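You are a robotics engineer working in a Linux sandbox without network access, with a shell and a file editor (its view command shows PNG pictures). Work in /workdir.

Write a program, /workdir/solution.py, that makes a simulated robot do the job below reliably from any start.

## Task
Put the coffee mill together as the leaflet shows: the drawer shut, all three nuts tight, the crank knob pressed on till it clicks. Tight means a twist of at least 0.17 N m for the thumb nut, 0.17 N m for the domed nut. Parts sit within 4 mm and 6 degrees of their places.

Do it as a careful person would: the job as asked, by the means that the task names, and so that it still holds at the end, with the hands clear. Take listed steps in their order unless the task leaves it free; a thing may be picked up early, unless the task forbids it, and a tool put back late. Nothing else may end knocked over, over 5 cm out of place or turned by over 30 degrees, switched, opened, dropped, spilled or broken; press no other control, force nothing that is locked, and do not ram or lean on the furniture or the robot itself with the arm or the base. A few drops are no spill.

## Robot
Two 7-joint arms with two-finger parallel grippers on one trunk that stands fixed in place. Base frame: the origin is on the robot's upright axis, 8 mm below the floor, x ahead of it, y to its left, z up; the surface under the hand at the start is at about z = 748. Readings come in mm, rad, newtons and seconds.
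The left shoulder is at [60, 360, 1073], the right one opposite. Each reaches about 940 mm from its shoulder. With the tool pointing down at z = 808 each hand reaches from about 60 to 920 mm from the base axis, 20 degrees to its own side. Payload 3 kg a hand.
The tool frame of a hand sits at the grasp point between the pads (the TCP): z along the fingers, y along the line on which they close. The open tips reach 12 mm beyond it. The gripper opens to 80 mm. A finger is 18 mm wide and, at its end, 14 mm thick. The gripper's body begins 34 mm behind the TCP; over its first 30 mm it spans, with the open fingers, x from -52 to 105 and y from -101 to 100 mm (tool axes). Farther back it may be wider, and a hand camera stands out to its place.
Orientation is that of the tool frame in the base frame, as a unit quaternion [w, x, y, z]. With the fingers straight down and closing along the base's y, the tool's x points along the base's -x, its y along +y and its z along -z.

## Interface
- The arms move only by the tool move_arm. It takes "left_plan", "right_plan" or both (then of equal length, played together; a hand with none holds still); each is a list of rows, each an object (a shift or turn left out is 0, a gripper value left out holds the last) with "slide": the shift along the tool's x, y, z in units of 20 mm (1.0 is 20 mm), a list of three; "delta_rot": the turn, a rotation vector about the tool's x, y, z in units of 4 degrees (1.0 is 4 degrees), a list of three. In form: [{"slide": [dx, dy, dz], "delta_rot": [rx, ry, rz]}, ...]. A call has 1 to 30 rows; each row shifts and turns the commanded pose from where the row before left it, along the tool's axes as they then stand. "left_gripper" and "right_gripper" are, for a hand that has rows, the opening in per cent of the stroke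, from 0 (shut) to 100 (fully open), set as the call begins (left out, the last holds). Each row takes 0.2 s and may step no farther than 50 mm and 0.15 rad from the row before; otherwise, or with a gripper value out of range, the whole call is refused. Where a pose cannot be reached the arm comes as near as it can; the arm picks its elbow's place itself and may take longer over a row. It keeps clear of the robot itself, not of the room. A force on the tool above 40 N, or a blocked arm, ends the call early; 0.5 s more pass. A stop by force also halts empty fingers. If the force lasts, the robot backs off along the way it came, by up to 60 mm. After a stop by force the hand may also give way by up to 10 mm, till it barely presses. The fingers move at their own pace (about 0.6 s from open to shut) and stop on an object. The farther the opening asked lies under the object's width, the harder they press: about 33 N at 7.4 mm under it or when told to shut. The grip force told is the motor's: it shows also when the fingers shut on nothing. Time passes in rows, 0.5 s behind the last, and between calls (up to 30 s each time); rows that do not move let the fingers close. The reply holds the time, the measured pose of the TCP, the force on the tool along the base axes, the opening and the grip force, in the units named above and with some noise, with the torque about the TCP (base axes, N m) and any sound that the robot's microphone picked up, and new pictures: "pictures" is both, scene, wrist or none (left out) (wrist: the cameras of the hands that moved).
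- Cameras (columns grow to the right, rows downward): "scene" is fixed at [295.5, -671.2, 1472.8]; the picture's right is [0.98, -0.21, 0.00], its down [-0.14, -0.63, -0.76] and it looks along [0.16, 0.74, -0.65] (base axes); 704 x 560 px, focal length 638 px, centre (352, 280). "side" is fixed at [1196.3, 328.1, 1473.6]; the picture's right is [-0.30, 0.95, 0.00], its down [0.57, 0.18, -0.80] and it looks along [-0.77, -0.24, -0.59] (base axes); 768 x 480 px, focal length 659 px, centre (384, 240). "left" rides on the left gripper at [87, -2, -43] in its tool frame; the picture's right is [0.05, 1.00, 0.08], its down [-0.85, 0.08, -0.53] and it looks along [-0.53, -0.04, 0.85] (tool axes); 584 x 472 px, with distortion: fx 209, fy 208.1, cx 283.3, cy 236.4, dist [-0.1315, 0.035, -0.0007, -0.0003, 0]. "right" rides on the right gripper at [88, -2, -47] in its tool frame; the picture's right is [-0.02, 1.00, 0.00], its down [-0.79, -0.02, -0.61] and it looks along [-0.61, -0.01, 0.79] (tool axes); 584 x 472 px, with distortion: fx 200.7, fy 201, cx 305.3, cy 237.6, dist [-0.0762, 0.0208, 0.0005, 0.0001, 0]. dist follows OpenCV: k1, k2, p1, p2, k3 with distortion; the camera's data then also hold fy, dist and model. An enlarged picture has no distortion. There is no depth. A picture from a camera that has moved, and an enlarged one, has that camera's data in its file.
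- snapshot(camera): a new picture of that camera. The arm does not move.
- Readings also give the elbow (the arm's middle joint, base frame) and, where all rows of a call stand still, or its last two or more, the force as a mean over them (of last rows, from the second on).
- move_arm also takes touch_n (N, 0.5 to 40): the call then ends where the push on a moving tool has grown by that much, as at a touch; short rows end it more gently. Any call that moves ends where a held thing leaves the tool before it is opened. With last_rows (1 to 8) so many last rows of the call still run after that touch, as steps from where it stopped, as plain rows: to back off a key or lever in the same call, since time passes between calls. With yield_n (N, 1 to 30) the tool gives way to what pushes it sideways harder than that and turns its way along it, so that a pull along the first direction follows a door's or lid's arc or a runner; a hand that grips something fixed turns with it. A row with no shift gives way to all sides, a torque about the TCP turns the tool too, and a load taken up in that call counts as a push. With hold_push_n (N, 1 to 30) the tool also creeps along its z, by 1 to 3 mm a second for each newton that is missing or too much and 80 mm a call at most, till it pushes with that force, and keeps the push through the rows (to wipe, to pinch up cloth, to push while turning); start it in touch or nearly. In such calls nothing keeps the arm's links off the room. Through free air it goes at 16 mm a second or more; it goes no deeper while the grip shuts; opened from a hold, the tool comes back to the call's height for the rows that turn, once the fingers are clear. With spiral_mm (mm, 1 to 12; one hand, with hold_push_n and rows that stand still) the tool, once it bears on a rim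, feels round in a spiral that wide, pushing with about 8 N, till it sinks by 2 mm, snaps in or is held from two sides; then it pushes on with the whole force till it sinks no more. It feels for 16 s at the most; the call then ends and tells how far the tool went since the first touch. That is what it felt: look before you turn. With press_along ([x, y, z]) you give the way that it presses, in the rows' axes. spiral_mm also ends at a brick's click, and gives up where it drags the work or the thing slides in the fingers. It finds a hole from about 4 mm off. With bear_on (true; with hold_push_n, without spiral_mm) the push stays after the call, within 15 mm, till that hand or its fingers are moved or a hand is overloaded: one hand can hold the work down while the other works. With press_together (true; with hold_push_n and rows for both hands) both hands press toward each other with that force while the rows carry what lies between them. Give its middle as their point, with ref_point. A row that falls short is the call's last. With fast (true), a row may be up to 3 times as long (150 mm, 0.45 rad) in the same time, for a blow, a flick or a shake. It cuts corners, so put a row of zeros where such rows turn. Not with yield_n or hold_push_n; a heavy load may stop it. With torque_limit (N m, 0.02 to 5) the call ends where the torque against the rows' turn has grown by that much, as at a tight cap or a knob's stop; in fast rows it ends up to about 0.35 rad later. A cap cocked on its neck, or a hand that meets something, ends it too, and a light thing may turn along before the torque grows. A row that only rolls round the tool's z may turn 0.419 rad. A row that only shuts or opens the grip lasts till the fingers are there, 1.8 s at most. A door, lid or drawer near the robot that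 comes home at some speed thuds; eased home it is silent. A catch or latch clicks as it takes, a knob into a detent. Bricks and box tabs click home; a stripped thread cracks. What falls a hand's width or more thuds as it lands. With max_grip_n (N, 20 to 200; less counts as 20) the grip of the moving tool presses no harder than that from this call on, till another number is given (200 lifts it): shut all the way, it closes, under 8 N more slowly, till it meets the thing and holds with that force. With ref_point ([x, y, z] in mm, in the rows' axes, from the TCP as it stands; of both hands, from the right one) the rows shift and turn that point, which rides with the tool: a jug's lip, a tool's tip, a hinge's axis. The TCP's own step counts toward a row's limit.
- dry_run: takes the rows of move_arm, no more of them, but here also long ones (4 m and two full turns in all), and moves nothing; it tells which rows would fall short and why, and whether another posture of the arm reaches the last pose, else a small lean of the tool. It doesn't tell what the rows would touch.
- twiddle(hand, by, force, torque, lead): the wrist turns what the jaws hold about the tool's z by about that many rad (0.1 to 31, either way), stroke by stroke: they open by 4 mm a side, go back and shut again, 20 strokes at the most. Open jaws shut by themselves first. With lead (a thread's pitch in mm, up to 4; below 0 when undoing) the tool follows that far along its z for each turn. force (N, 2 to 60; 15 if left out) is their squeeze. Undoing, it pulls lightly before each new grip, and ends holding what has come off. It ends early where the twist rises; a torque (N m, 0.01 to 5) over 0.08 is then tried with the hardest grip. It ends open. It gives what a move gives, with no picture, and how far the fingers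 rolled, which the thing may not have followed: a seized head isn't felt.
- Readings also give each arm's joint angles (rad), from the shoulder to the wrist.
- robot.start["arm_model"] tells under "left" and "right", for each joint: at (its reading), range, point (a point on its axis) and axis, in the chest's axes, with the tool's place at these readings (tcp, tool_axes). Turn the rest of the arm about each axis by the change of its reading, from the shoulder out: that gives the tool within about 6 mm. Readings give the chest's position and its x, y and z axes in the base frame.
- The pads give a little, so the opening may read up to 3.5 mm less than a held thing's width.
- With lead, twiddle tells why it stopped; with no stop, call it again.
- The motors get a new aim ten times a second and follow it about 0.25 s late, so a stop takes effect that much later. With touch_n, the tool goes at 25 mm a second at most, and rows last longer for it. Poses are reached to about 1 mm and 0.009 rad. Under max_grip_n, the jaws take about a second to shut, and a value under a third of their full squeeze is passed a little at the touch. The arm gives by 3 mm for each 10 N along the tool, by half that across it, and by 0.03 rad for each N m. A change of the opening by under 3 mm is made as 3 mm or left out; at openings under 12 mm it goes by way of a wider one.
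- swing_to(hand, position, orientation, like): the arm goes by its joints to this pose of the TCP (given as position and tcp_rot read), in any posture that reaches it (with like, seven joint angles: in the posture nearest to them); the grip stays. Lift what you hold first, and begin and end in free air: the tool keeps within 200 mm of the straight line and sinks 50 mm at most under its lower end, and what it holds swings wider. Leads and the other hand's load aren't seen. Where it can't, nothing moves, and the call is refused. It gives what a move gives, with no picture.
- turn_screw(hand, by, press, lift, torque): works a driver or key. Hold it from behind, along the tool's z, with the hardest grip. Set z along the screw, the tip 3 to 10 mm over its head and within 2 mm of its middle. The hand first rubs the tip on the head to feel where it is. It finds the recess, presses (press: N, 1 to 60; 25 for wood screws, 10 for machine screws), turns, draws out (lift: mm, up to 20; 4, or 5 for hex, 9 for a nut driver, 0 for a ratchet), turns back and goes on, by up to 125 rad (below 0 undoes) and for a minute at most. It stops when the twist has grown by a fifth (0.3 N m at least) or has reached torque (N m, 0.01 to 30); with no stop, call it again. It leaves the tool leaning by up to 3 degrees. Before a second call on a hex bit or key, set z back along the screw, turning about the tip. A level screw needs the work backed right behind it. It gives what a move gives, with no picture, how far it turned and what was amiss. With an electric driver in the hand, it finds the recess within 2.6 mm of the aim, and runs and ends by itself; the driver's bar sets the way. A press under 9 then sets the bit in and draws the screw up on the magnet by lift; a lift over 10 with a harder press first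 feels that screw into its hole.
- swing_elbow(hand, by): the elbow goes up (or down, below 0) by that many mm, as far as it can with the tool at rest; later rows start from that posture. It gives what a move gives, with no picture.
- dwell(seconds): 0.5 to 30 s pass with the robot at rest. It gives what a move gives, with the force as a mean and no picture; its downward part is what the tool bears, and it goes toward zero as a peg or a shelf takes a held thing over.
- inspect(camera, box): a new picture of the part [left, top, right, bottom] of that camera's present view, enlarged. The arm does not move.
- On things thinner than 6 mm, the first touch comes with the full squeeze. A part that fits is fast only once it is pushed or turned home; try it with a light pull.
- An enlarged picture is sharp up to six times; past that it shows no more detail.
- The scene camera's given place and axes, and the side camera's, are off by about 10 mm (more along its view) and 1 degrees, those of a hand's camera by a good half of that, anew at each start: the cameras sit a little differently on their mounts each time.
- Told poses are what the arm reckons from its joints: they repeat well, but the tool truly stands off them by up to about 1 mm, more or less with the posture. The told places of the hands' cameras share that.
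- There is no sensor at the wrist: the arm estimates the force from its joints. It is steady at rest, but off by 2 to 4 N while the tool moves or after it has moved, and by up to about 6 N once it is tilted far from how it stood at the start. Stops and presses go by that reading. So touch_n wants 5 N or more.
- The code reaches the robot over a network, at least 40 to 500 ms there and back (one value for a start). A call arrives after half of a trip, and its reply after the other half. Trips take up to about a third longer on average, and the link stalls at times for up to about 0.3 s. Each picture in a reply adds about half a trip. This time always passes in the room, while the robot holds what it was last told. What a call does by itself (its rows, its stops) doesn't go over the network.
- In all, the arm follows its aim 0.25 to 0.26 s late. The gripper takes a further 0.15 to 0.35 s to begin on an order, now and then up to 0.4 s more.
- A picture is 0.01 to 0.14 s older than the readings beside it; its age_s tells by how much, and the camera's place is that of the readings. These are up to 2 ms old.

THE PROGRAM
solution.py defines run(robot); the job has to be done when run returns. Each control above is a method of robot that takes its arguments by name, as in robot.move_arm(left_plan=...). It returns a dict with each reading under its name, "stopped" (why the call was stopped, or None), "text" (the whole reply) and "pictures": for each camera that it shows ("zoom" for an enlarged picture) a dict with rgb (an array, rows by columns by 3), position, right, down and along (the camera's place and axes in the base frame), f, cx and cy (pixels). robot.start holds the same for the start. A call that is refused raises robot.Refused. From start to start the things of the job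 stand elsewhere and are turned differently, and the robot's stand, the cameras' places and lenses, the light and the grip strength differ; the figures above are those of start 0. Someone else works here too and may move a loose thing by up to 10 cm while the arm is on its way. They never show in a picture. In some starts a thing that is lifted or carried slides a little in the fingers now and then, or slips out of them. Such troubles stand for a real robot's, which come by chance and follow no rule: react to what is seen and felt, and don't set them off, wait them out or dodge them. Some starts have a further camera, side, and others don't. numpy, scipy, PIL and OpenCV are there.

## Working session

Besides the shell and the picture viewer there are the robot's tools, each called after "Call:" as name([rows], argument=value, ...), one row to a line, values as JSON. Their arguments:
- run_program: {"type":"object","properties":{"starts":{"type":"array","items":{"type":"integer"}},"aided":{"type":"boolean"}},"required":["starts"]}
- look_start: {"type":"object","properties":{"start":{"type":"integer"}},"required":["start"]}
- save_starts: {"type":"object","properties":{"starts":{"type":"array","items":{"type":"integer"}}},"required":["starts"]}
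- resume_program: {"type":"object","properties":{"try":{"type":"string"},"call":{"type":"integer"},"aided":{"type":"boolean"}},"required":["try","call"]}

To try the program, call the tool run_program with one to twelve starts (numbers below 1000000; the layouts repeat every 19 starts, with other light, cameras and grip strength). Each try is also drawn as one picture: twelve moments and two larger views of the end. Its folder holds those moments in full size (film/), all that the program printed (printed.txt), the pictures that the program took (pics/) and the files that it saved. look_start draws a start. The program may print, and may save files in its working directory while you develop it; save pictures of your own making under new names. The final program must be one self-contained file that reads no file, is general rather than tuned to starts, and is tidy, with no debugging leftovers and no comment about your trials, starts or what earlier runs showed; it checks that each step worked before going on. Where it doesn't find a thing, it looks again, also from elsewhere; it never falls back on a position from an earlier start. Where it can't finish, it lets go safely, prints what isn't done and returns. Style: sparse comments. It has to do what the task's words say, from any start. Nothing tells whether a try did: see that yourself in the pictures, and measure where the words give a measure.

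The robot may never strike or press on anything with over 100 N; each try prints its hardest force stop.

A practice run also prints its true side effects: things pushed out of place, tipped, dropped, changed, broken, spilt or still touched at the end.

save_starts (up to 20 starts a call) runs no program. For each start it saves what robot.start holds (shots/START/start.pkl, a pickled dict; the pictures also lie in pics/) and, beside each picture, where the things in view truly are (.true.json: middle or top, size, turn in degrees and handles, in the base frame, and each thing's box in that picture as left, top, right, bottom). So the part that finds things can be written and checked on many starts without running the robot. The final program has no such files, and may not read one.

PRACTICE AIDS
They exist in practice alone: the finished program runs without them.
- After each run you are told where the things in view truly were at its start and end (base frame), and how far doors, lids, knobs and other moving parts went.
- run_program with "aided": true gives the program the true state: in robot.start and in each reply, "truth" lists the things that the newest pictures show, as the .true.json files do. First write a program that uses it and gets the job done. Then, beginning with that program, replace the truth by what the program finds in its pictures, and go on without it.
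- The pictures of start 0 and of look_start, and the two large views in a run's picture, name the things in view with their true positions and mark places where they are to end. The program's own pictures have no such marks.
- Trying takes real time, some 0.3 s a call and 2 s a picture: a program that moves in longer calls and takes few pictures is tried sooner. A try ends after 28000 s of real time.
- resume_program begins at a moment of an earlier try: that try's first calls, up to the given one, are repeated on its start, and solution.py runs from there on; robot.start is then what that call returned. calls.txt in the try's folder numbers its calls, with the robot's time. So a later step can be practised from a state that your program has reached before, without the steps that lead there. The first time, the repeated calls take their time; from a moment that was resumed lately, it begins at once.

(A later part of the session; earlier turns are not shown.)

```bash
cd /workdir && cat src/c_parts.py
```

```text
# ---------------------------------------------------------------- the mill (nominal mm; each start has its own scale)

CASE_TOP, CASE_FRONT, CASE_FLOOR = 95.0, 56.9, 11.6
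STUD_X, STUD_SHOULDER, STUD_TOP = 59.1, 143.4, 162.0
LID_KNOB_Y, CRANK_PIN_X, REST_TOP = 30.45, 85.9, 13.3


def segment(r, y, z, n=25):
    a = np.linspace(np.arcsin(y / r), np.pi - np.arcsin(y / r), n)
    return np.c_[r * np.cos(a), r * np.sin(a), np.full(n, z)]


def cog(z):
    a = np.radians(np.arange(12)[:, None] * 30 + np.array([-9.0, -5.5, 5.5, 9.0])).ravel()
    r = np.tile([19.05, 17.65, 17.65, 19.05], 12)
    return np.c_[r * np.cos(a), r * np.sin(a), np.full(48, z)]


def case_mesh():
    def face(a, z0, z1, y):
        return np.array([[a, y, z1], [a, y, z0], [-a, y, z0], [-a, y, z1]])

    stud = lathe((5.24, CASE_TOP), (5.24, STUD_SHOULDER), (2.85, STUD_SHOULDER), (2.85, 160.5), (1.9, STUD_TOP), n=20)
    walls = loft([face(40.66, 11.42, 53.46, 48), face(40.66, 11.42, 53.46, -CASE_FRONT),
                  face(64.5, 11.41, 84.25, -CASE_FRONT), face(64.5, 11.41, 84.25, CASE_FRONT)])
    return (block(-73.8, 73.8, -66.3, 66.3, 0.9, 11.4) + walls + holed_plate(72.2, 62.65, 23.4, 84.25, CASE_TOP)
            + block(-23.85, 23.85, -CASE_FRONT - 0.1, -CASE_FRONT, 63.6, 76.6)
            + stud.moved(shift(STUD_X)) + stud.moved(shift(-STUD_X)))


def part_meshes():
    hole, rail = lathe((3.43, -0.02), (3.43, 7.27), n=24), block(-3.7, 3.7, -46, 46, 4, REST_TOP)
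    return {
        'case': case_mesh(),
        'drawer': loft([oblong(-39.9, 39.9, 0, 101, 0), oblong(-39.9, 39.9, 0, 101, 41.2),
                        oblong(-37.2, 37.2, 2, 97.4, 41.2), oblong(-37.2, 37.2, 2, 97.4, 3)])
        + block(-45, 45, -7.8, 0, 0.6, 46)
        + lathe((4.1, 7.8), (4.1, 19.5), (9.55, 19.5), (9.55, 27.6), n=24).moved(shift(z=23.8) @ turn(EX, 90)),
        'ring': lathe((22.88, 0.2), (22.88, 21.4), (26.7, 21.4), (26.7, 31.8), (17.9, 31.8), (17.9, 0.2), closed=True),
        'spindle': lathe((2.4, 0), (2.4, 7.3), (15.3, 7.3), (15.3, 13.5), (6.5, 41.3), (4.73, 41.3), (4.73, 110.6), n=24)
        + block(-3.15, 3.15, -3.15, 3.15, 110.6, 128.6) + lathe((2.83, 128.6), (2.83, 138.5), (1.85, 140), n=20),
        'hopper': lathe((30.47, 0.5), (30.47, 13.5), (49.5, 38.45), (49.5, 47.5), (46.6, 47.5), (46.6, 39.5),
                        (25.86, 11.2), (27.2, 10.6), (27.2, 0.5), closed=True, n=60),
        'bridge': block(-70.45, 70.45, -10.4, 10.4, 0, 7.25) + lathe((5.2, -0.02), (5.2, 7.27), n=24)
        + hole.moved(shift(STUD_X)) + hole.moved(shift(-STUD_X)),
        'thumb nut': lathe((7.5, 0), (7.5, 2.9), (11.8, 2.9), (11.8, 12), (9.5, 12.65), (4, 12.65), (3.2, 11.88))
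        + lathe((3.2, 11), (3.2, 11.9)),
        'lid': loft([segment(45.55, 12.35, 0), segment(45.55, 12.35, 6.05)])
        + loft([segment(50.8, 11.6, 6.05), segment(50.8, 11.6, 8.45)])
        + lathe((4.66, 8.45), (4.66, 11.3), (6.65, 13.3), (6.65, 22.3), (5.15, 23.8), n=24).moved(shift(y=LID_KNOB_Y)),
        'sleeve': lathe((8.6, 0), (8.6, 12.65), (5.5, 12.65), (5.2, 0), closed=True),
        'setting ring': loft([cog(0), cog(7.4)]) + block(-3.5, 3.5, -3.5, 3.5, -0.02, 7.42),
        'crank': block(-10.32, 10.32, -10.32, 10.32, 0, 10.6) + block(-3.62, 3.62, -3.62, 3.62, -0.02, 10.62)
        + block(10.32, 93.3, -6.55, 6.55, 0.9, 6.4)
        + lathe((3.8, 6.4), (3.8, 23.7), (2.8, 24.7), n=20).moved(shift(CRANK_PIN_X)),
        'domed nut': lathe((7.47, 0), (7.47, 3.15), (10.9, 3.15), (10.9, 12.25), (7.5, 12.65), (7.5, 15.15),
                           (3.65, 18.55)),
        'knob': lathe((4.6, 12), (4.6, 0), (10.43, 0), (10.43, 17.73))
        + lathe((10.5, 17.73), (15.07, 23.7), (15.07, 34.2), (12.7, 37.55), (6.2, 39.9)),
        'rest': block(-66.5, 66.5, -47, 47, 0, 4) + rail.moved(shift(40.5)) + rail.moved(shift(-40.5)),
        'holder': block(-28.6, 28.6, -28.6, 28.6, 0, 5) + lathe((22.9, 5), (22.9, 22.7), (16.5, 22.7), (16.5, 10.5)),
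    }


def leaflet_meshes(width):
    """The lower rim of the leaning leaflet, by which it is found, and the room that it takes up."""
    a = width / 2
    bars = block(-a, a, 0, 2, 0, 1), block(-a, 2 - a, 2, 130, 0, 1), block(a - 2, a, 2, 130, 0, 1)
    solid = loft([oblong(-a - 10, a + 10, 0, 0.95 * a, 0), oblong(-a - 10, a + 10, 0.93 * a, 0.95 * a, 1.29 * a)])
    return [bar.moved(turn(EX, 54)) for bar in bars], solid


# seat: the part's pose on the case; turns: into how many like ways round it fits; depth: its way from first contact
Fitting = namedtuple('Fitting', 'kind seat depth')
ROUND = 24
TURNS = {'case': 1, 'drawer': 1, 'spindle': 4, 'bridge': 2, 'lid': 1, 'setting ring': 4, 'crank': 1,
         'rest': 2, 'holder': 4}
# the ways in which a part can lie, other than upright
TIPPED = {
    'drawer': [turn(EY, 90), turn(EY, -90), turn(EY, 180)],
    'ring': [turn(EY, 79.8), turn(EY, 180)],
    'spindle': [turn(EY, 95.7)],
    'hopper': [turn(EY, 63.4), turn(EY, 180)],
    'bridge': [turn(EX, 90)],
    'thumb nut': [turn(EY, 90), turn(EY, 180)],
    'lid': [turn(EX, 132), turn(EX, -134.5)],
    'sleeve': [turn(EY, 90)],
    'setting ring': [turn(EY, 90)],
    'crank': [turn(EX, 90), turn(EX, -90), turn(EY, 190.2)],
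    'domed nut': [turn(EY, 90), turn(EY, 139)],
    'knob': [turn(EY, 78.9), turn(EY, 180)],
    'holder': [turn(EY, 180)],
}
# the ranges of log(red / green), log(green / blue) and log(brightness)
BRASS, STEEL = ((-0.1, 0.7, 3.3), (0.55, 3.0, 5.1)), ((-0.2, -0.15, 4.0), (0.3, 0.42, 5.5))
IRON, WOOD = ((-0.5, -0.25, 2.0), (0.35, 0.45, 3.8)), ((0.05, 0.15, 3.5), (0.55, 1.2, 5.3))
STUFF = {'ring': STEEL, 'spindle': STEEL, 'sleeve': STEEL, 'bridge': IRON, 'crank': IRON, 'lid': BRASS, 'thumb nut': BRASS,
         'setting ring': BRASS, 'domed nut': BRASS, 'hopper': ((0.6, -0.3, 2.8), (2.2, 1.6, 4.5))}
LOOK_ALIKE = {'thumb nut': 'domed nut', 'domed nut': 'thumb nut'}
LEAFLET = [
    Fitting('drawer', shift(0, -CASE_FRONT, CASE_FLOOR), 101.0),
    Fitting('ring', shift(z=74.5), 20.5),
    Fitting('spindle', shift(z=54.2), 52.0),
    Fitting('hopper', shift(z=CASE_TOP), 10.4),
    Fitting('bridge', shift(z=STUD_SHOULDER), 50.5),
    Fitting('thumb nut', shift(STUD_X, 0, 150.8), 11.7),
    Fitting('thumb nut', shift(-STUD_X, 0, 150.8), 11.7),
    Fitting('lid', shift(z=136.4), 14.0),
    Fitting('lid', shift(z=136.4) @ turn(EZ, 180), 14.0),
    Fitting('sleeve', shift(z=150.8), 43.2),
    Fitting('setting ring', shift(z=164.8), 29.2),
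    Fitting('crank', shift(z=172.2), 21.8),
    Fitting('domed nut', shift(z=182.8), 11.2),
    Fitting('knob', shift(CRANK_PIN_X, 0, 178.6), 18.3),
]

# G: the tool's pose in the part's frame; exact: whether the part can be fitted from this grip
Grip = namedtuple('Grip', 'G width cost exact')


def part_grips(scale):
    def grips(point, width, yaws=(0,), exact=(0,), roll=0, cost=0.0, pitches=(0, -15, 15, -30, 30, -45, 45)):
        return [Grip(pose(np.array(point) * scale) @ turn(EX, roll) @ turn(EZ, yaw) @ turn(EY, pitch) @ DOWN,
                     width * scale, cost + abs(pitch) / 8, pitch in exact) for yaw in yaws for pitch in pitches]

    both, around = (0, 180), range(0, 360, 30)
    return {
        'case': [g for y in (-42.5, 42.5) for g in grips((0, y, 92), 41.3, both, pitches=(0,))],
        'drawer': grips((0, -23.5, 27.2), 18, (90,)) + grips((0, -23.5, 27.2), 18, (-90,), ())
        + [g for x in (-38.5, 38.5) for g in grips((x, 40, 38), 2.7, (90, -90), (), cost=1.0)],
        'ring': grips((0, 0, 35.5), 52.6),
        'spindle': grips((0, 0, 123), 6.4),
        'hopper': grips((0, 44.8, 35.5), 4.6, both, roll=-33),
        'bridge': grips((0, 0, 14.5), 20.7),
        'thumb nut': grips((0, 0, 15), 22),
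        'lid': grips((0, LID_KNOB_Y, 24.5), 12, around),
        'sleeve': grips((0, 0, 15), 16),
        'setting ring': grips((0, 0, 14), 37.3, (0, 30, 60)),
        'crank': grips((0, 0, 14.5), 20.6, both) + grips((35, 0, 14), 13.1, both, (), cost=1.0)
        + grips((CRANK_PIN_X, 0, 21), 6, around, (), cost=3.0),
        'domed nut': grips((0, 0, 15.5), 21),
        'knob': grips((0, 0, 30), 29.3, pitches=(0, -30, 30, -40, 40, -50, 50, -79, 79)),
    }
```

```bash
cd /workdir && cat src/e_bench.py src/e_survey.py
```

```text
# ---------------------------------------------------------------- what stands where

class Thing:
    def __init__(self, kind, mesh, T):
        self.kind, self.mesh, self.T = kind, mesh, T
        self.seated = False

    @property
    def solid(self):
        return self.mesh, self.T

    @property
    def middle(self):
        return self.corners().mean(0)

    def corners(self, margin=0.0):
        return apply(self.T, self.mesh.corners(margin))

    def cloud(self):
        return apply(self.T, self.mesh.cloud())

    def turns(self):
        n = TURNS.get(self.kind, ROUND)
        return [turn(EZ, 360 * k / n) for k in range(n)]


def box_gap(boxes, T, points, most=30.0):
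    """The least distance of the points from boxes that stand at T."""
    lo, hi = boxes[:, ::2], boxes[:, 1::2]
    p = (points - T[:3, 3]) @ T[:3, :3]
    p = p[((p > lo.min(0) - most) & (p < hi.max(0) + most)).all(1)]
    for a, b in zip(lo, hi):
        near = p[(p[:, 2] > a[2] - most) & (p[:, 2] < b[2] + most)]
        if len(near):
            most = min(most, norm(np.maximum(np.maximum(a - near, near - b), 0), axis=1).min())
    return most


def box_floors(boxes, T):
    return T[2, 3] + np.minimum(boxes[:, ::2] * T[2, :3], boxes[:, 1::2] * T[2, :3]).sum(1)


# T: the part's pose, turned the way round that suits the grip; opening: of the fingers as they come or go
Hold = namedtuple('Hold', 'cost arm grip T opening')


class Bench:
    """The things on the table, and the ways for a hand to get at them."""

    def __init__(self, robot):
        self.robot = robot
        self.arms = [Arm(robot, 'left'), Arm(robot, 'right')]
        self.middle = np.mean([arm.T[1, 3] for arm in self.arms]) + 20
        self.table, self.things, self.case = 742.0, [], None
        self.set_scale(1.0)

    def set_scale(self, scale):
        self.scale, self.grips = scale, part_grips(scale)
        self.meshes = {kind: mesh.scaled(scale) for kind, mesh in part_meshes().items()}
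        for thing in self.things:
            thing.mesh = self.meshes.get(thing.kind, thing.mesh)

    def on_case(self, T):
        return self.case.T @ pose(T[:3, 3] * self.scale, T)

    def mill(self):
        return [self.case, *(t for t in self.things if t.seated)]

    def cloud(self, *but):
        return np.vstack([np.zeros((0, 3))] + [t.cloud() for t in self.things if t not in but])

    def solids(self, near, *but):
        return [t.solid for t in self.things if t not in but and norm(t.middle - near) < 220]

    def room(self, arm, T, opening, cloud):
        """The gap between the arm, with its tool at T, and all else; the fingertips may come right down to the table."""
        gap = 30.0
        for boxes, at in arm.bulk(T, opening):
            floors = box_floors(boxes, at) - self.table
            tips = (boxes[:, 4] > -13) & (floors > 0.3)
            gap = box_gap(boxes, at, cloud, min(gap, floors[~tips].min()))
        return gap

    def other(self, arm):
        return self.arms[arm is self.arms[0]]

    def berth(self, arm, p):
        """Where a hand waits while the other works at p; None if there is no such place near the table."""
        bearings = np.radians(np.arange(0, 61, 10)) * arm.sign
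        places = arm.shoulder + np.c_[320 * np.cos(bearings), 320 * np.sin(bearings), 0 * bearings + 70]
        places = places[(np.abs(places[:, 1] - self.middle) < 660) | (bearings == 0)]
        gaps = np.minimum(norm((places - p)[:, :2], axis=1), 420)
        return tool_pose(places[gaps.argmax()], 0) if gaps.max() > 320 else None

    def reaches(self, arm, T):
        return self.berth(self.other(arm), T[:3, 3]) is not None and arm.posture(T) is not None

    def holds(self, thing, T, grips=None, arms=None, cloud=None):
        """For each arm and grip, the best way to have the hand on the thing when it stands at T."""
        cloud = self.cloud(thing) if cloud is None else cloud
        cloud = cloud[norm((cloud - T[:3, 3])[:, :2], axis=1) < 420]
        poses = [T @ S for S in thing.turns()]
        for grip in self.grips[thing.kind] if grips is None else grips:
            tools = [P @ grip.G for P in poses]
            for arm in arms or self.arms:
                best = None
                for strain, k in sorted((arm.strain(tool) + 6 * abs(tool[2, 1]), k) for k, tool in enumerate(tools)):
                    if strain + grip.cost + 1 >= (best.cost if best else np.inf):
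                        break
                    gap, spare = self.finger_room(arm, tools[k], grip.width, cloud)
                    cost = strain + grip.cost + 12 / np.clip(gap, 0.1, 12) + 14 / spare - 1
                    if gap > 2 and (not best or cost < best.cost) and all(self.reaches(arm, shift(z=h) @ tools[k])
                                                                          for h in (0, 110)):
                        best = Hold(cost, arm, grip, poses[k], grip.width + spare)
                if best:
                    yield best

    def finger_room(self, arm, tool, width, cloud):
        """The gap round the hand on its way to a grip, and how much wider than the grip the fingers may be."""
        for spare in (14.0, 7.0):
            low = self.room(arm, tool, width + spare, cloud)
            gap = min(self.room(arm, drawn_back(tool, h), width + spare, cloud) for h in (4, 25)) if low > 0.8 else 0.0
            if gap > 4.5:
                break
        return gap, spare

    def travel(self, arm, T, opening=None):
        other = self.other(arm)
        berth = self.berth(other, T[:3, 3])
        if berth is None:
            raise Trouble('the hands would come too near each other')
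        aside = other.sign * (other.T[1, 3] - berth[1, 3]) > -10 and norm((other.T[:3, 3] - other.shoulder)[:2]) < 345
        if not aside or other.T[2, 3] < berth[2, 3] - 10:
            self.fly(other, berth)
        self.fly(arm, T, opening)

    def fly(self, arm, T, opening=None):
        """Up, across above everything in the way, and down to T."""
        cloud = self.cloud(arm.load)
        width = max(arm.width, opening or 0)
        load = arm.load and np.c_[arm.load.mesh.V.min(0), arm.load.mesh.V.max(0)].reshape(1, 6)

        def gap(P):
            hand = min(self.room(arm, P, width, cloud), P[2, 3] - TIP - self.table)
            if not arm.load:
                return hand
            return min(hand, box_gap(load, P @ arm.hold, cloud), box_floors(load, P @ arm.hold)[0] - self.table + 8)

        start = arm.aim = arm.T
        for height in np.arange(min(start[2, 3], T[2, 3], self.table + 460), self.table + 480, 20):
            a, b = (arm.drawn_in(shift(z=height - P[2, 3]) @ P) if height > P[2, 3] else P for P in (start, T))
            across = arm.arc(a, b)
            if all(gap(P) > 20 for P in [a, b, *across]):
                break
        rise = [*between(start, a, 25), a] if a is not start else []
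        sink = [b, *between(b, T, 18)] if b is not T else []
        arm.go(rise + across + sink, grip=opening)
        if T[2, 3] > self.table + 200:
            arm.raise_elbow()

    def park(self):
        for arm in sorted(self.arms, key=lambda arm: arm.T[2, 3]):
            berth = self.berth(arm, self.other(arm).shoulder)
            if arm.miss(berth)[0] > 10:
                self.fly(arm, berth)

    def refit(self, thing, views, prior, reach, T=None, axes=None):
        T = thing.T if T is None else T
        return fit(thing.mesh, T, views, prior, reach, self.solids(apply(T, thing.mesh.corners().mean(0)), thing), axes)


# ---------------------------------------------------------------- finding things

GOOD_FIT, SURE_FIT = 0.45, 0.54
WORKSPACE = (240, 960, -560, 720)
LARGEST_FIRST = ['drawer', 'hopper', 'bridge', 'rest', 'crank', 'lid', 'lid', 'ring', 'holder', 'spindle', 'setting ring',
                 'knob', 'thumb nut', 'thumb nut', 'sleeve', 'domed nut']

# T: the pose at which the mesh meets this one view; pads: whether it is the mesh of the hand's own pads
Sighting = namedtuple('Sighting', 'arm view mesh T pads')


def around(point, reach):
    return point[0] - reach, point[0] + reach, point[1] - reach, point[1] + reach


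class Survey(Bench):
    def scan(self, arm):
        """Six enlarged pictures that cover the table under and before the hand."""
        eye = (arm.T @ arm.camera)[:3, 3]
        ground = shift(*eye[:2], self.table) @ turn(EZ, lean_and_yaw(arm.T)[1])
        return arm, [arm.look(apply(ground, oblong(*ahead, *aside, 0) * (eye[2] - self.table)))
                     for ahead in ((-0.22, 0.26), (0.2, 0.76), (0.7, 1.5)) for aside in ((-0.56, 0.03), (-0.03, 0.56))]

    def edge_map(self, arm, tiles):
        tiles = [arm.view(*tile.source) for tile in tiles]
        ground = shift(*tiles[0].eye[:2], self.table) @ turn(EZ, lean_and_yaw(tiles[0].source[1])[1])
        return EdgeMap(mosaic(tiles, apply(ground, oblong(-0.28, 1.5, -0.66, 0.66, 0) * (tiles[0].eye[2] - self.table))))

    def spot_case(self, maps):
        mesh, best = case_mesh(), (0.0, None)
        stances = [shift(z=self.table) @ turn(EZ, yaw) for yaw in np.arange(0, 180, 4.5)]
        for edges in maps:
            for score, T in search(mesh, stances, [edges], WORKSPACE, 5, 2):
                T, quality = fit(mesh, T, [edges.view], [5, 5, 15, 1, 1, 3], 6)
                print('   case?', round(score, 2), round(quality, 2), T[:2, 3])  #DEV
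                if min(quality, score) > GOOD_FIT and quality + score > best[0]:
                    best = quality + score, shift(*T[:2, 3], self.table) @ turn(EZ, yaw_of(T))
        return best[1]

    def sight_case(self, arm, view):
        mesh, T = case_mesh(), self.case.T
        edges = EdgeMap(mosaic([view], apply(T, oblong(-200, 200, -200, 200, 0)), 450))
        T = search(mesh, [pose((0, 0, self.table + z), T) for z in (-12, 0, 12)], [edges], around(T[:3, 3], 80), 3, 1)[0][1]
        return Sighting(arm, view, mesh, fit(mesh, T, [view], [5, 5, 10, 0.5, 0.5, 3], 4)[0], False)

    def sight_pads(self, arm, view):
        mesh, (_, tool) = pads_mesh(view.source[2]), view.blockers.pop()
        fits = [fit(mesh, tool @ shift(z=z), [view], [1, 1, 2, 0, 0, 0.5], 2, axes=tool) for z in range(-15, 16, 3)]
        return Sighting(arm, view, mesh, max(fits, key=lambda f: f[1])[0], True)

    def calibrate(self, sightings):
        """Finds the mill's scale, the case's pose and what each arm's told poses are off by, so that all sightings agree."""
        matches = [Match(s.mesh, s.T, s.view, s.view.blockers, 3.0) for s in sightings]
        eyes = [camera_pose(s.view.source[0]) for s in sightings]
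        prior = np.r_[30, 30, 30, 5, 3, [4, 4, 9, 0.8, 0.8, 0.8, 0.5, 0.5, 0.6, 0.5, 0.5] * 2]

        def state(x):
            errors = {arm: (pose(d[6:9]), shift(*d[9:]), nudge(np.eye(4), d)) for arm, d in zip(self.arms, x[5:].reshape(2, -1))}
            return nudge(self.case.T, np.r_[x[:3], 0, 0, x[3]]), 1 + x[4] / 100, errors

        def place(x):
            case, scale, errors = state(x)
            out = []
            for s, match, eye in zip(sightings, matches, eyes):
                drift, offset, mount = errors[s.arm]
                points = apply(drift @ s.view.source[1] @ offset, match.points) if s.pads else apply(case, match.points * scale)
                out.append(match.across(s.view.project(points, drift @ eye @ mount)))
            return out

        x = settle(matches, place, np.zeros(len(prior)), prior, [200, 60, 15, 4, 2, 1.3, 1.0])
        quality = [match.pull(at, 1.2)[1].mean() for match, at in zip(matches, place(x))]
        print('calib', x[4], x[5:16], x[16:], np.array(quality))  #DEV
        if sorted(quality)[1] < GOOD_FIT:
            raise Trouble('the views of the case do not agree')
        self.case.T, scale, errors = state(x)
        self.table = self.case.T[2, 3]
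        self.set_scale(scale)
        for arm in self.arms:
            arm.drift, arm.offset, arm.mount = errors[arm]

    def measure_up(self):
        """Looks at the case and at the pads with both hands and calibrates by them; gives a scan from over the case."""
        sightings, scans = [], []
        for arm in sorted(self.arms, key=lambda arm: -norm(arm.shoulder - self.case.middle)):
            way = (self.case.middle - arm.shoulder)[:2]
            places = [[*(arm.shoulder[:2] + unit(way) * r), 0] for r in np.arange(np.clip(norm(way), 400, 680), 330, -20)]
            x, y, _ = next((p for p in places if self.berth(self.other(arm), p) is not None), places[-1])
            for yaw, height in ((-75, 285), (0, 285), (75, 285), (0, 410)):
                self.travel(arm, tool_pose((x, y, self.table + height), arm.bearing((x, y)) + yaw), 80)
                view = arm.look(apply(self.case.T, lathe((110, 0), (105, 95), (70, 170)).V))
                sightings.append(self.sight_case(arm, view))
            scans.append(self.scan(arm))
        self.calibrate(sightings)
        for arm in self.arms:
            for opening, y0, y1 in ((80, 36, 54), (80, -54, -36), (24, -25, 25)):
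                if abs(arm.width - opening) > 2:
                    arm.fingers(opening)
                sightings.append(self.sight_pads(arm, arm.look(apply(arm.T, block(-11, 11, y0, y1, -13, 20).V))))
        self.calibrate(sightings)
        return scans

    def vantage(self, points, places, but=None):
        """Takes a free hand to one of the places, turned so that its camera sees the points; tells which."""
        cloud, solids, options = self.cloud(), self.solids(points.mean(0), but), []
        for arm in (arm for arm in self.arms if not arm.load):
            for k, p in enumerate(places):
                for twist in range(-120, 121, 40):
                    T = arm.drawn_in(tool_pose(p, arm.easy_yaw(p) + twist), 50)
                    x, y, z = apply(inv(T @ arm.camera), points).T
                    seen = (np.abs(x) < z) & (y > -0.9 * z) & (y < 0.38 * z) & ~hidden(points, (T @ arm.camera)[:3, 3], solids)
                    cost = arm.strain(T) - 10 * seen.mean() + 0.5 * k + norm(T[:3, 3] - p) / 100 + arm.miss(T)[0] / 800
                    options.append((cost, arm, T))
        for cost, arm, T in sorted(options, key=lambda option: option[0]):
            if cost < np.inf and self.room(arm, T, 80, cloud) > 22 and self.reaches(arm, T):
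                self.travel(arm, T, 80)
                return arm
        raise Trouble('found no place to look from')

    def find_front(self):
        """Turns the case's model so that its front is the side with the bright plate."""
        if self.case.T[0, 1] < 0:
            self.case.T = self.case.T @ turn(EZ, 180)
        x, z = np.mgrid[-38:39:2, 65:72:2].reshape(2, -1)
        strip = apply(self.case.T, np.c_[x, 0 * x - CASE_FRONT, z] * self.scale)
        arm = self.vantage(strip, apply(self.case.T, [[0, -130, 250], [0, -170, 320]]), self.case)
        view = arm.look(self.case.corners())
        light = sample(view.rgb, view.project(strip))[:, :2].mean(1) + 5
        ratio = np.percentile(light[np.abs(x) < 21], 65) / np.percentile(light[np.abs(x) > 27], 65)
        print('front', round(ratio, 2), apply(inv(self.case.T), view.eye)); trace_fit(self.case.mesh, self.case.T, self.case.T, [view], [], ratio)  #DEV
        if ratio < 1.3:
            self.case.T = self.case.T @ turn(EZ, 180)

    def resting(self, thing, tilt, height=0.0):
        """The pose of a thing that lies on the table with that tilt, its middle over the base's origin."""
        x, y, _ = apply(tilt, thing.mesh.corners().mean(0))
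        return shift(-x, -y, self.table + height - apply(tilt, thing.mesh.V)[:, 2].min()) @ tilt

    def lies(self, thing):
        """The usual ways for a thing to lie, and the others."""
        upright = [self.resting(thing, np.eye(4), z) for z in (0, REST_TOP)]
        tipped = [self.resting(thing, tilt) for tilt in TIPPED.get(thing.kind, [])]
        if thing.kind in ('knob', 'holder'):
            return upright[:1] + tipped[:1], tipped[1:]
        return upright if thing.kind == 'bridge' else upright[:1], tipped

    def candidates(self, thing, maps, area, lies):
        """Where the thing may be, as (pose, quality), if it lies in one of the given ways."""
        mesh, stances, found = thing.mesh, [], []
        step = np.clip(np.ptp(mesh.V, axis=0)[:2].min() / 12, 2, 4).round()
        for T in lies:
            n = TURNS.get(thing.kind, ROUND) if abs(T[2, 2]) > 0.999 else 1
            radius = norm(apply(T, mesh.V)[:, :2], axis=1).max()
            yaws = [0] if n == ROUND else np.arange(0, 360 / n, np.degrees(1.6 * step / radius))
            stances += [turn(EZ, yaw) @ T for yaw in yaws]
        for _, T in search(mesh, stances, maps, area, step, 8) if stances else []:
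            views = [m.view for m in maps if m.view.inside(m.view.project(apply(T, mesh.corners().mean(0))))]
            found += [self.judge(thing, T, views, [3, 3, 0.3, 0, 0, 6], 4)] if views else []
        return sorted(found, key=lambda f: -f[1])

    def judge(self, thing, T, views, prior, reach):
        """The pose of a thing near T, and how much what lies there looks like it."""
        T, quality = self.refit(thing, views, prior, reach, T)
        points = apply(T, thing.mesh.cloud()[::3])
        others, colours = self.solids(points.mean(0), thing), [np.zeros((1, 3))]
        for view in views:
            pixels = view.project(points[~hidden(points, view.eye, others + view.blockers)])
            colours.append(sample(view.rgb, pixels[view.inside(pixels)]))
        r, g, b = np.log(np.median(np.vstack(colours), axis=0) + 8.0)
        colour = np.array([r - g, g - b, (r + g + b) / 3])
        return T, quality - min(0.4 * norm(colour - np.clip(colour, *STUFF.get(thing.kind, WOOD))), 0.2)

    def recognise(self, thing, views):
        """Corrects a loose thing's pose by close views; tells whether it is there."""
        T, quality = self.judge(thing, thing.T, views, [3, 3, 0.05, 0, 0, 5], 5)
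        if quality < 0.62:
            propped = max((self.judge(thing, shift(z=z) @ thing.T, views, [3, 3, 4, 5, 5, 5], 4) for z in (0, 4)),
                          key=lambda f: f[1])
            T, quality = propped if propped[1] > quality + 0.08 else (T, quality)
        print('  see', thing.kind, ps(T), round(quality, 2))  #DEV
        if quality > 0.5:
            thing.T = T
        return quality > 0.5

    def look_at(self, thing):
        x, y, z = thing.middle
        arm = self.vantage(thing.corners(), [(x, y, z + h) for h in (130, 220, 310)], thing)
        return arm.look(thing.corners(10))

    def single_out(self, thing, found):
        """Takes the best of the candidates if it is plainly the thing; else looks at them more closely."""
        def apart(A, B):
            return min(norm(apply(A @ S - B, thing.mesh.corners()), axis=1).max() for S in thing.turns()) > 16

        found = [f for k, f in enumerate(found) if f[1] > 0.36 and all(apart(f[0], T) for T, _ in found[:k])]
        print(' find', thing.kind, [(f[0][:2, 3].round().tolist(), round(float(f[1]), 2)) for f in found[:3]])  #DEV
        before = thing.T
        for T, quality in found[:3]:
            thing.T = T
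            sure = quality > SURE_FIT and all(quality > q + 0.05 for other, q in found if other is not T)
            if sure or thing.kind not in self.grips or self.recognise(thing, [self.look_at(thing)]):
                return True
        thing.T = before
        return False

    def find_leaflet(self, maps):
        stances = [shift(z=self.table) @ turn(EZ, yaw) for yaw in np.arange(-125, -55, 2.5)]
        views, found = [m.view for m in maps], []
        for width in range(380, 470, 11):
            bars, solid = leaflet_meshes(width)
            rim = bars[0] + bars[1] + bars[2]
            for _, T in search(rim, stances, maps, (620, 940, -360, 600), 5, 2):
                T = fit(rim, T, views, [5, 5, 1, 0, 0, 2], 6, [self.case.solid])[0]
                quality = np.mean([fit(bar, T, views, [3, 1, 0, 0, 0, 0], 3, [self.case.solid], T)[1] for bar in bars])
                found.append((quality, Thing('leaflet', solid, T)))
        quality, leaflet = max(found, key=lambda f: f[0], default=(0, None))
        print('leaflet', round(quality, 2), leaflet and leaflet.middle)  #DEV
        self.things += [leaflet] if quality > 0.3 else []

    def find_parts(self, maps):
        self.find_leaflet(self.covered(maps, self.things))
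        missing = []
        for kind in LARGEST_FIRST:
            thing = Thing(kind, self.meshes[kind], np.eye(4))
            found = self.candidates(thing, self.covered(maps, self.things[-1:]), WORKSPACE, self.lies(thing)[0])
            (self.things if self.single_out(thing, found) else missing).append(thing)
        for thing in missing:
            if thing.kind in self.grips:
                self.find_anywhere(thing)
                self.things.append(thing)

    def covered(self, maps, things):
        for edges in maps:
            for thing in things:
                edges.cover(thing.solid)
        return maps

    def sweep(self, x, height):
        """Scans from three places across the table."""
        scans = []
        for y in self.middle + np.array([-320, 0, 320]) * np.copysign(1, self.middle):
            arm = min(self.arms, key=lambda arm: abs(arm.shoulder[1] - y))
            self.travel(arm, tool_pose((x, y, self.table + height), 0), None if arm.load else 80)
            scans.append(self.scan(arm))
        return scans

    def find_anywhere(self, thing):
        for x, height in ((420, 390), (620, 390)):
            if self.find_in(thing, self.sweep(x, height), WORKSPACE):
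                return
        raise Trouble(f'the {thing.kind} is nowhere to be seen')

    def find_in(self, thing, scans, area):
        maps = self.covered([self.edge_map(*scan) for scan in scans], [t for t in self.things if t is not thing])
        usual, unusual = self.lies(thing)
        found = self.candidates(thing, maps, area, usual)
        if not found or found[0][1] < 0.6:
            found = sorted(found + self.candidates(thing, maps, area, unusual), key=lambda f: -f[1])
        return self.single_out(thing, found)

    def find_again(self, thing):
        x, y, _ = thing.middle
        arm = self.vantage(oblong(*around((x, y), 90), self.table + 20), [(x, y, self.table + 340)], thing)
        if not self.find_in(thing, [self.scan(arm)], around((x, y), 160)):
            self.find_anywhere(thing)

    def survey(self):
        for arm in self.arms:
            arm.move(shift(z=max(self.table + 360 - arm.T[2, 3], 1)) @ arm.T, rest=0)
        self.things, scans = [], []
        for x in (395, 560):
            scans += self.sweep(x, 408)
            T = self.spot_case([self.edge_map(*scan) for scan in scans[-3:]])
            if T is not None:
                break
        else:
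            raise Trouble('the case is nowhere to be seen')
        self.case = Thing('case', self.meshes['case'], T)
        self.things = [self.case]
        scans += self.measure_up()
        self.find_parts([self.edge_map(*scan) for scan in scans])
        self.find_front()
```

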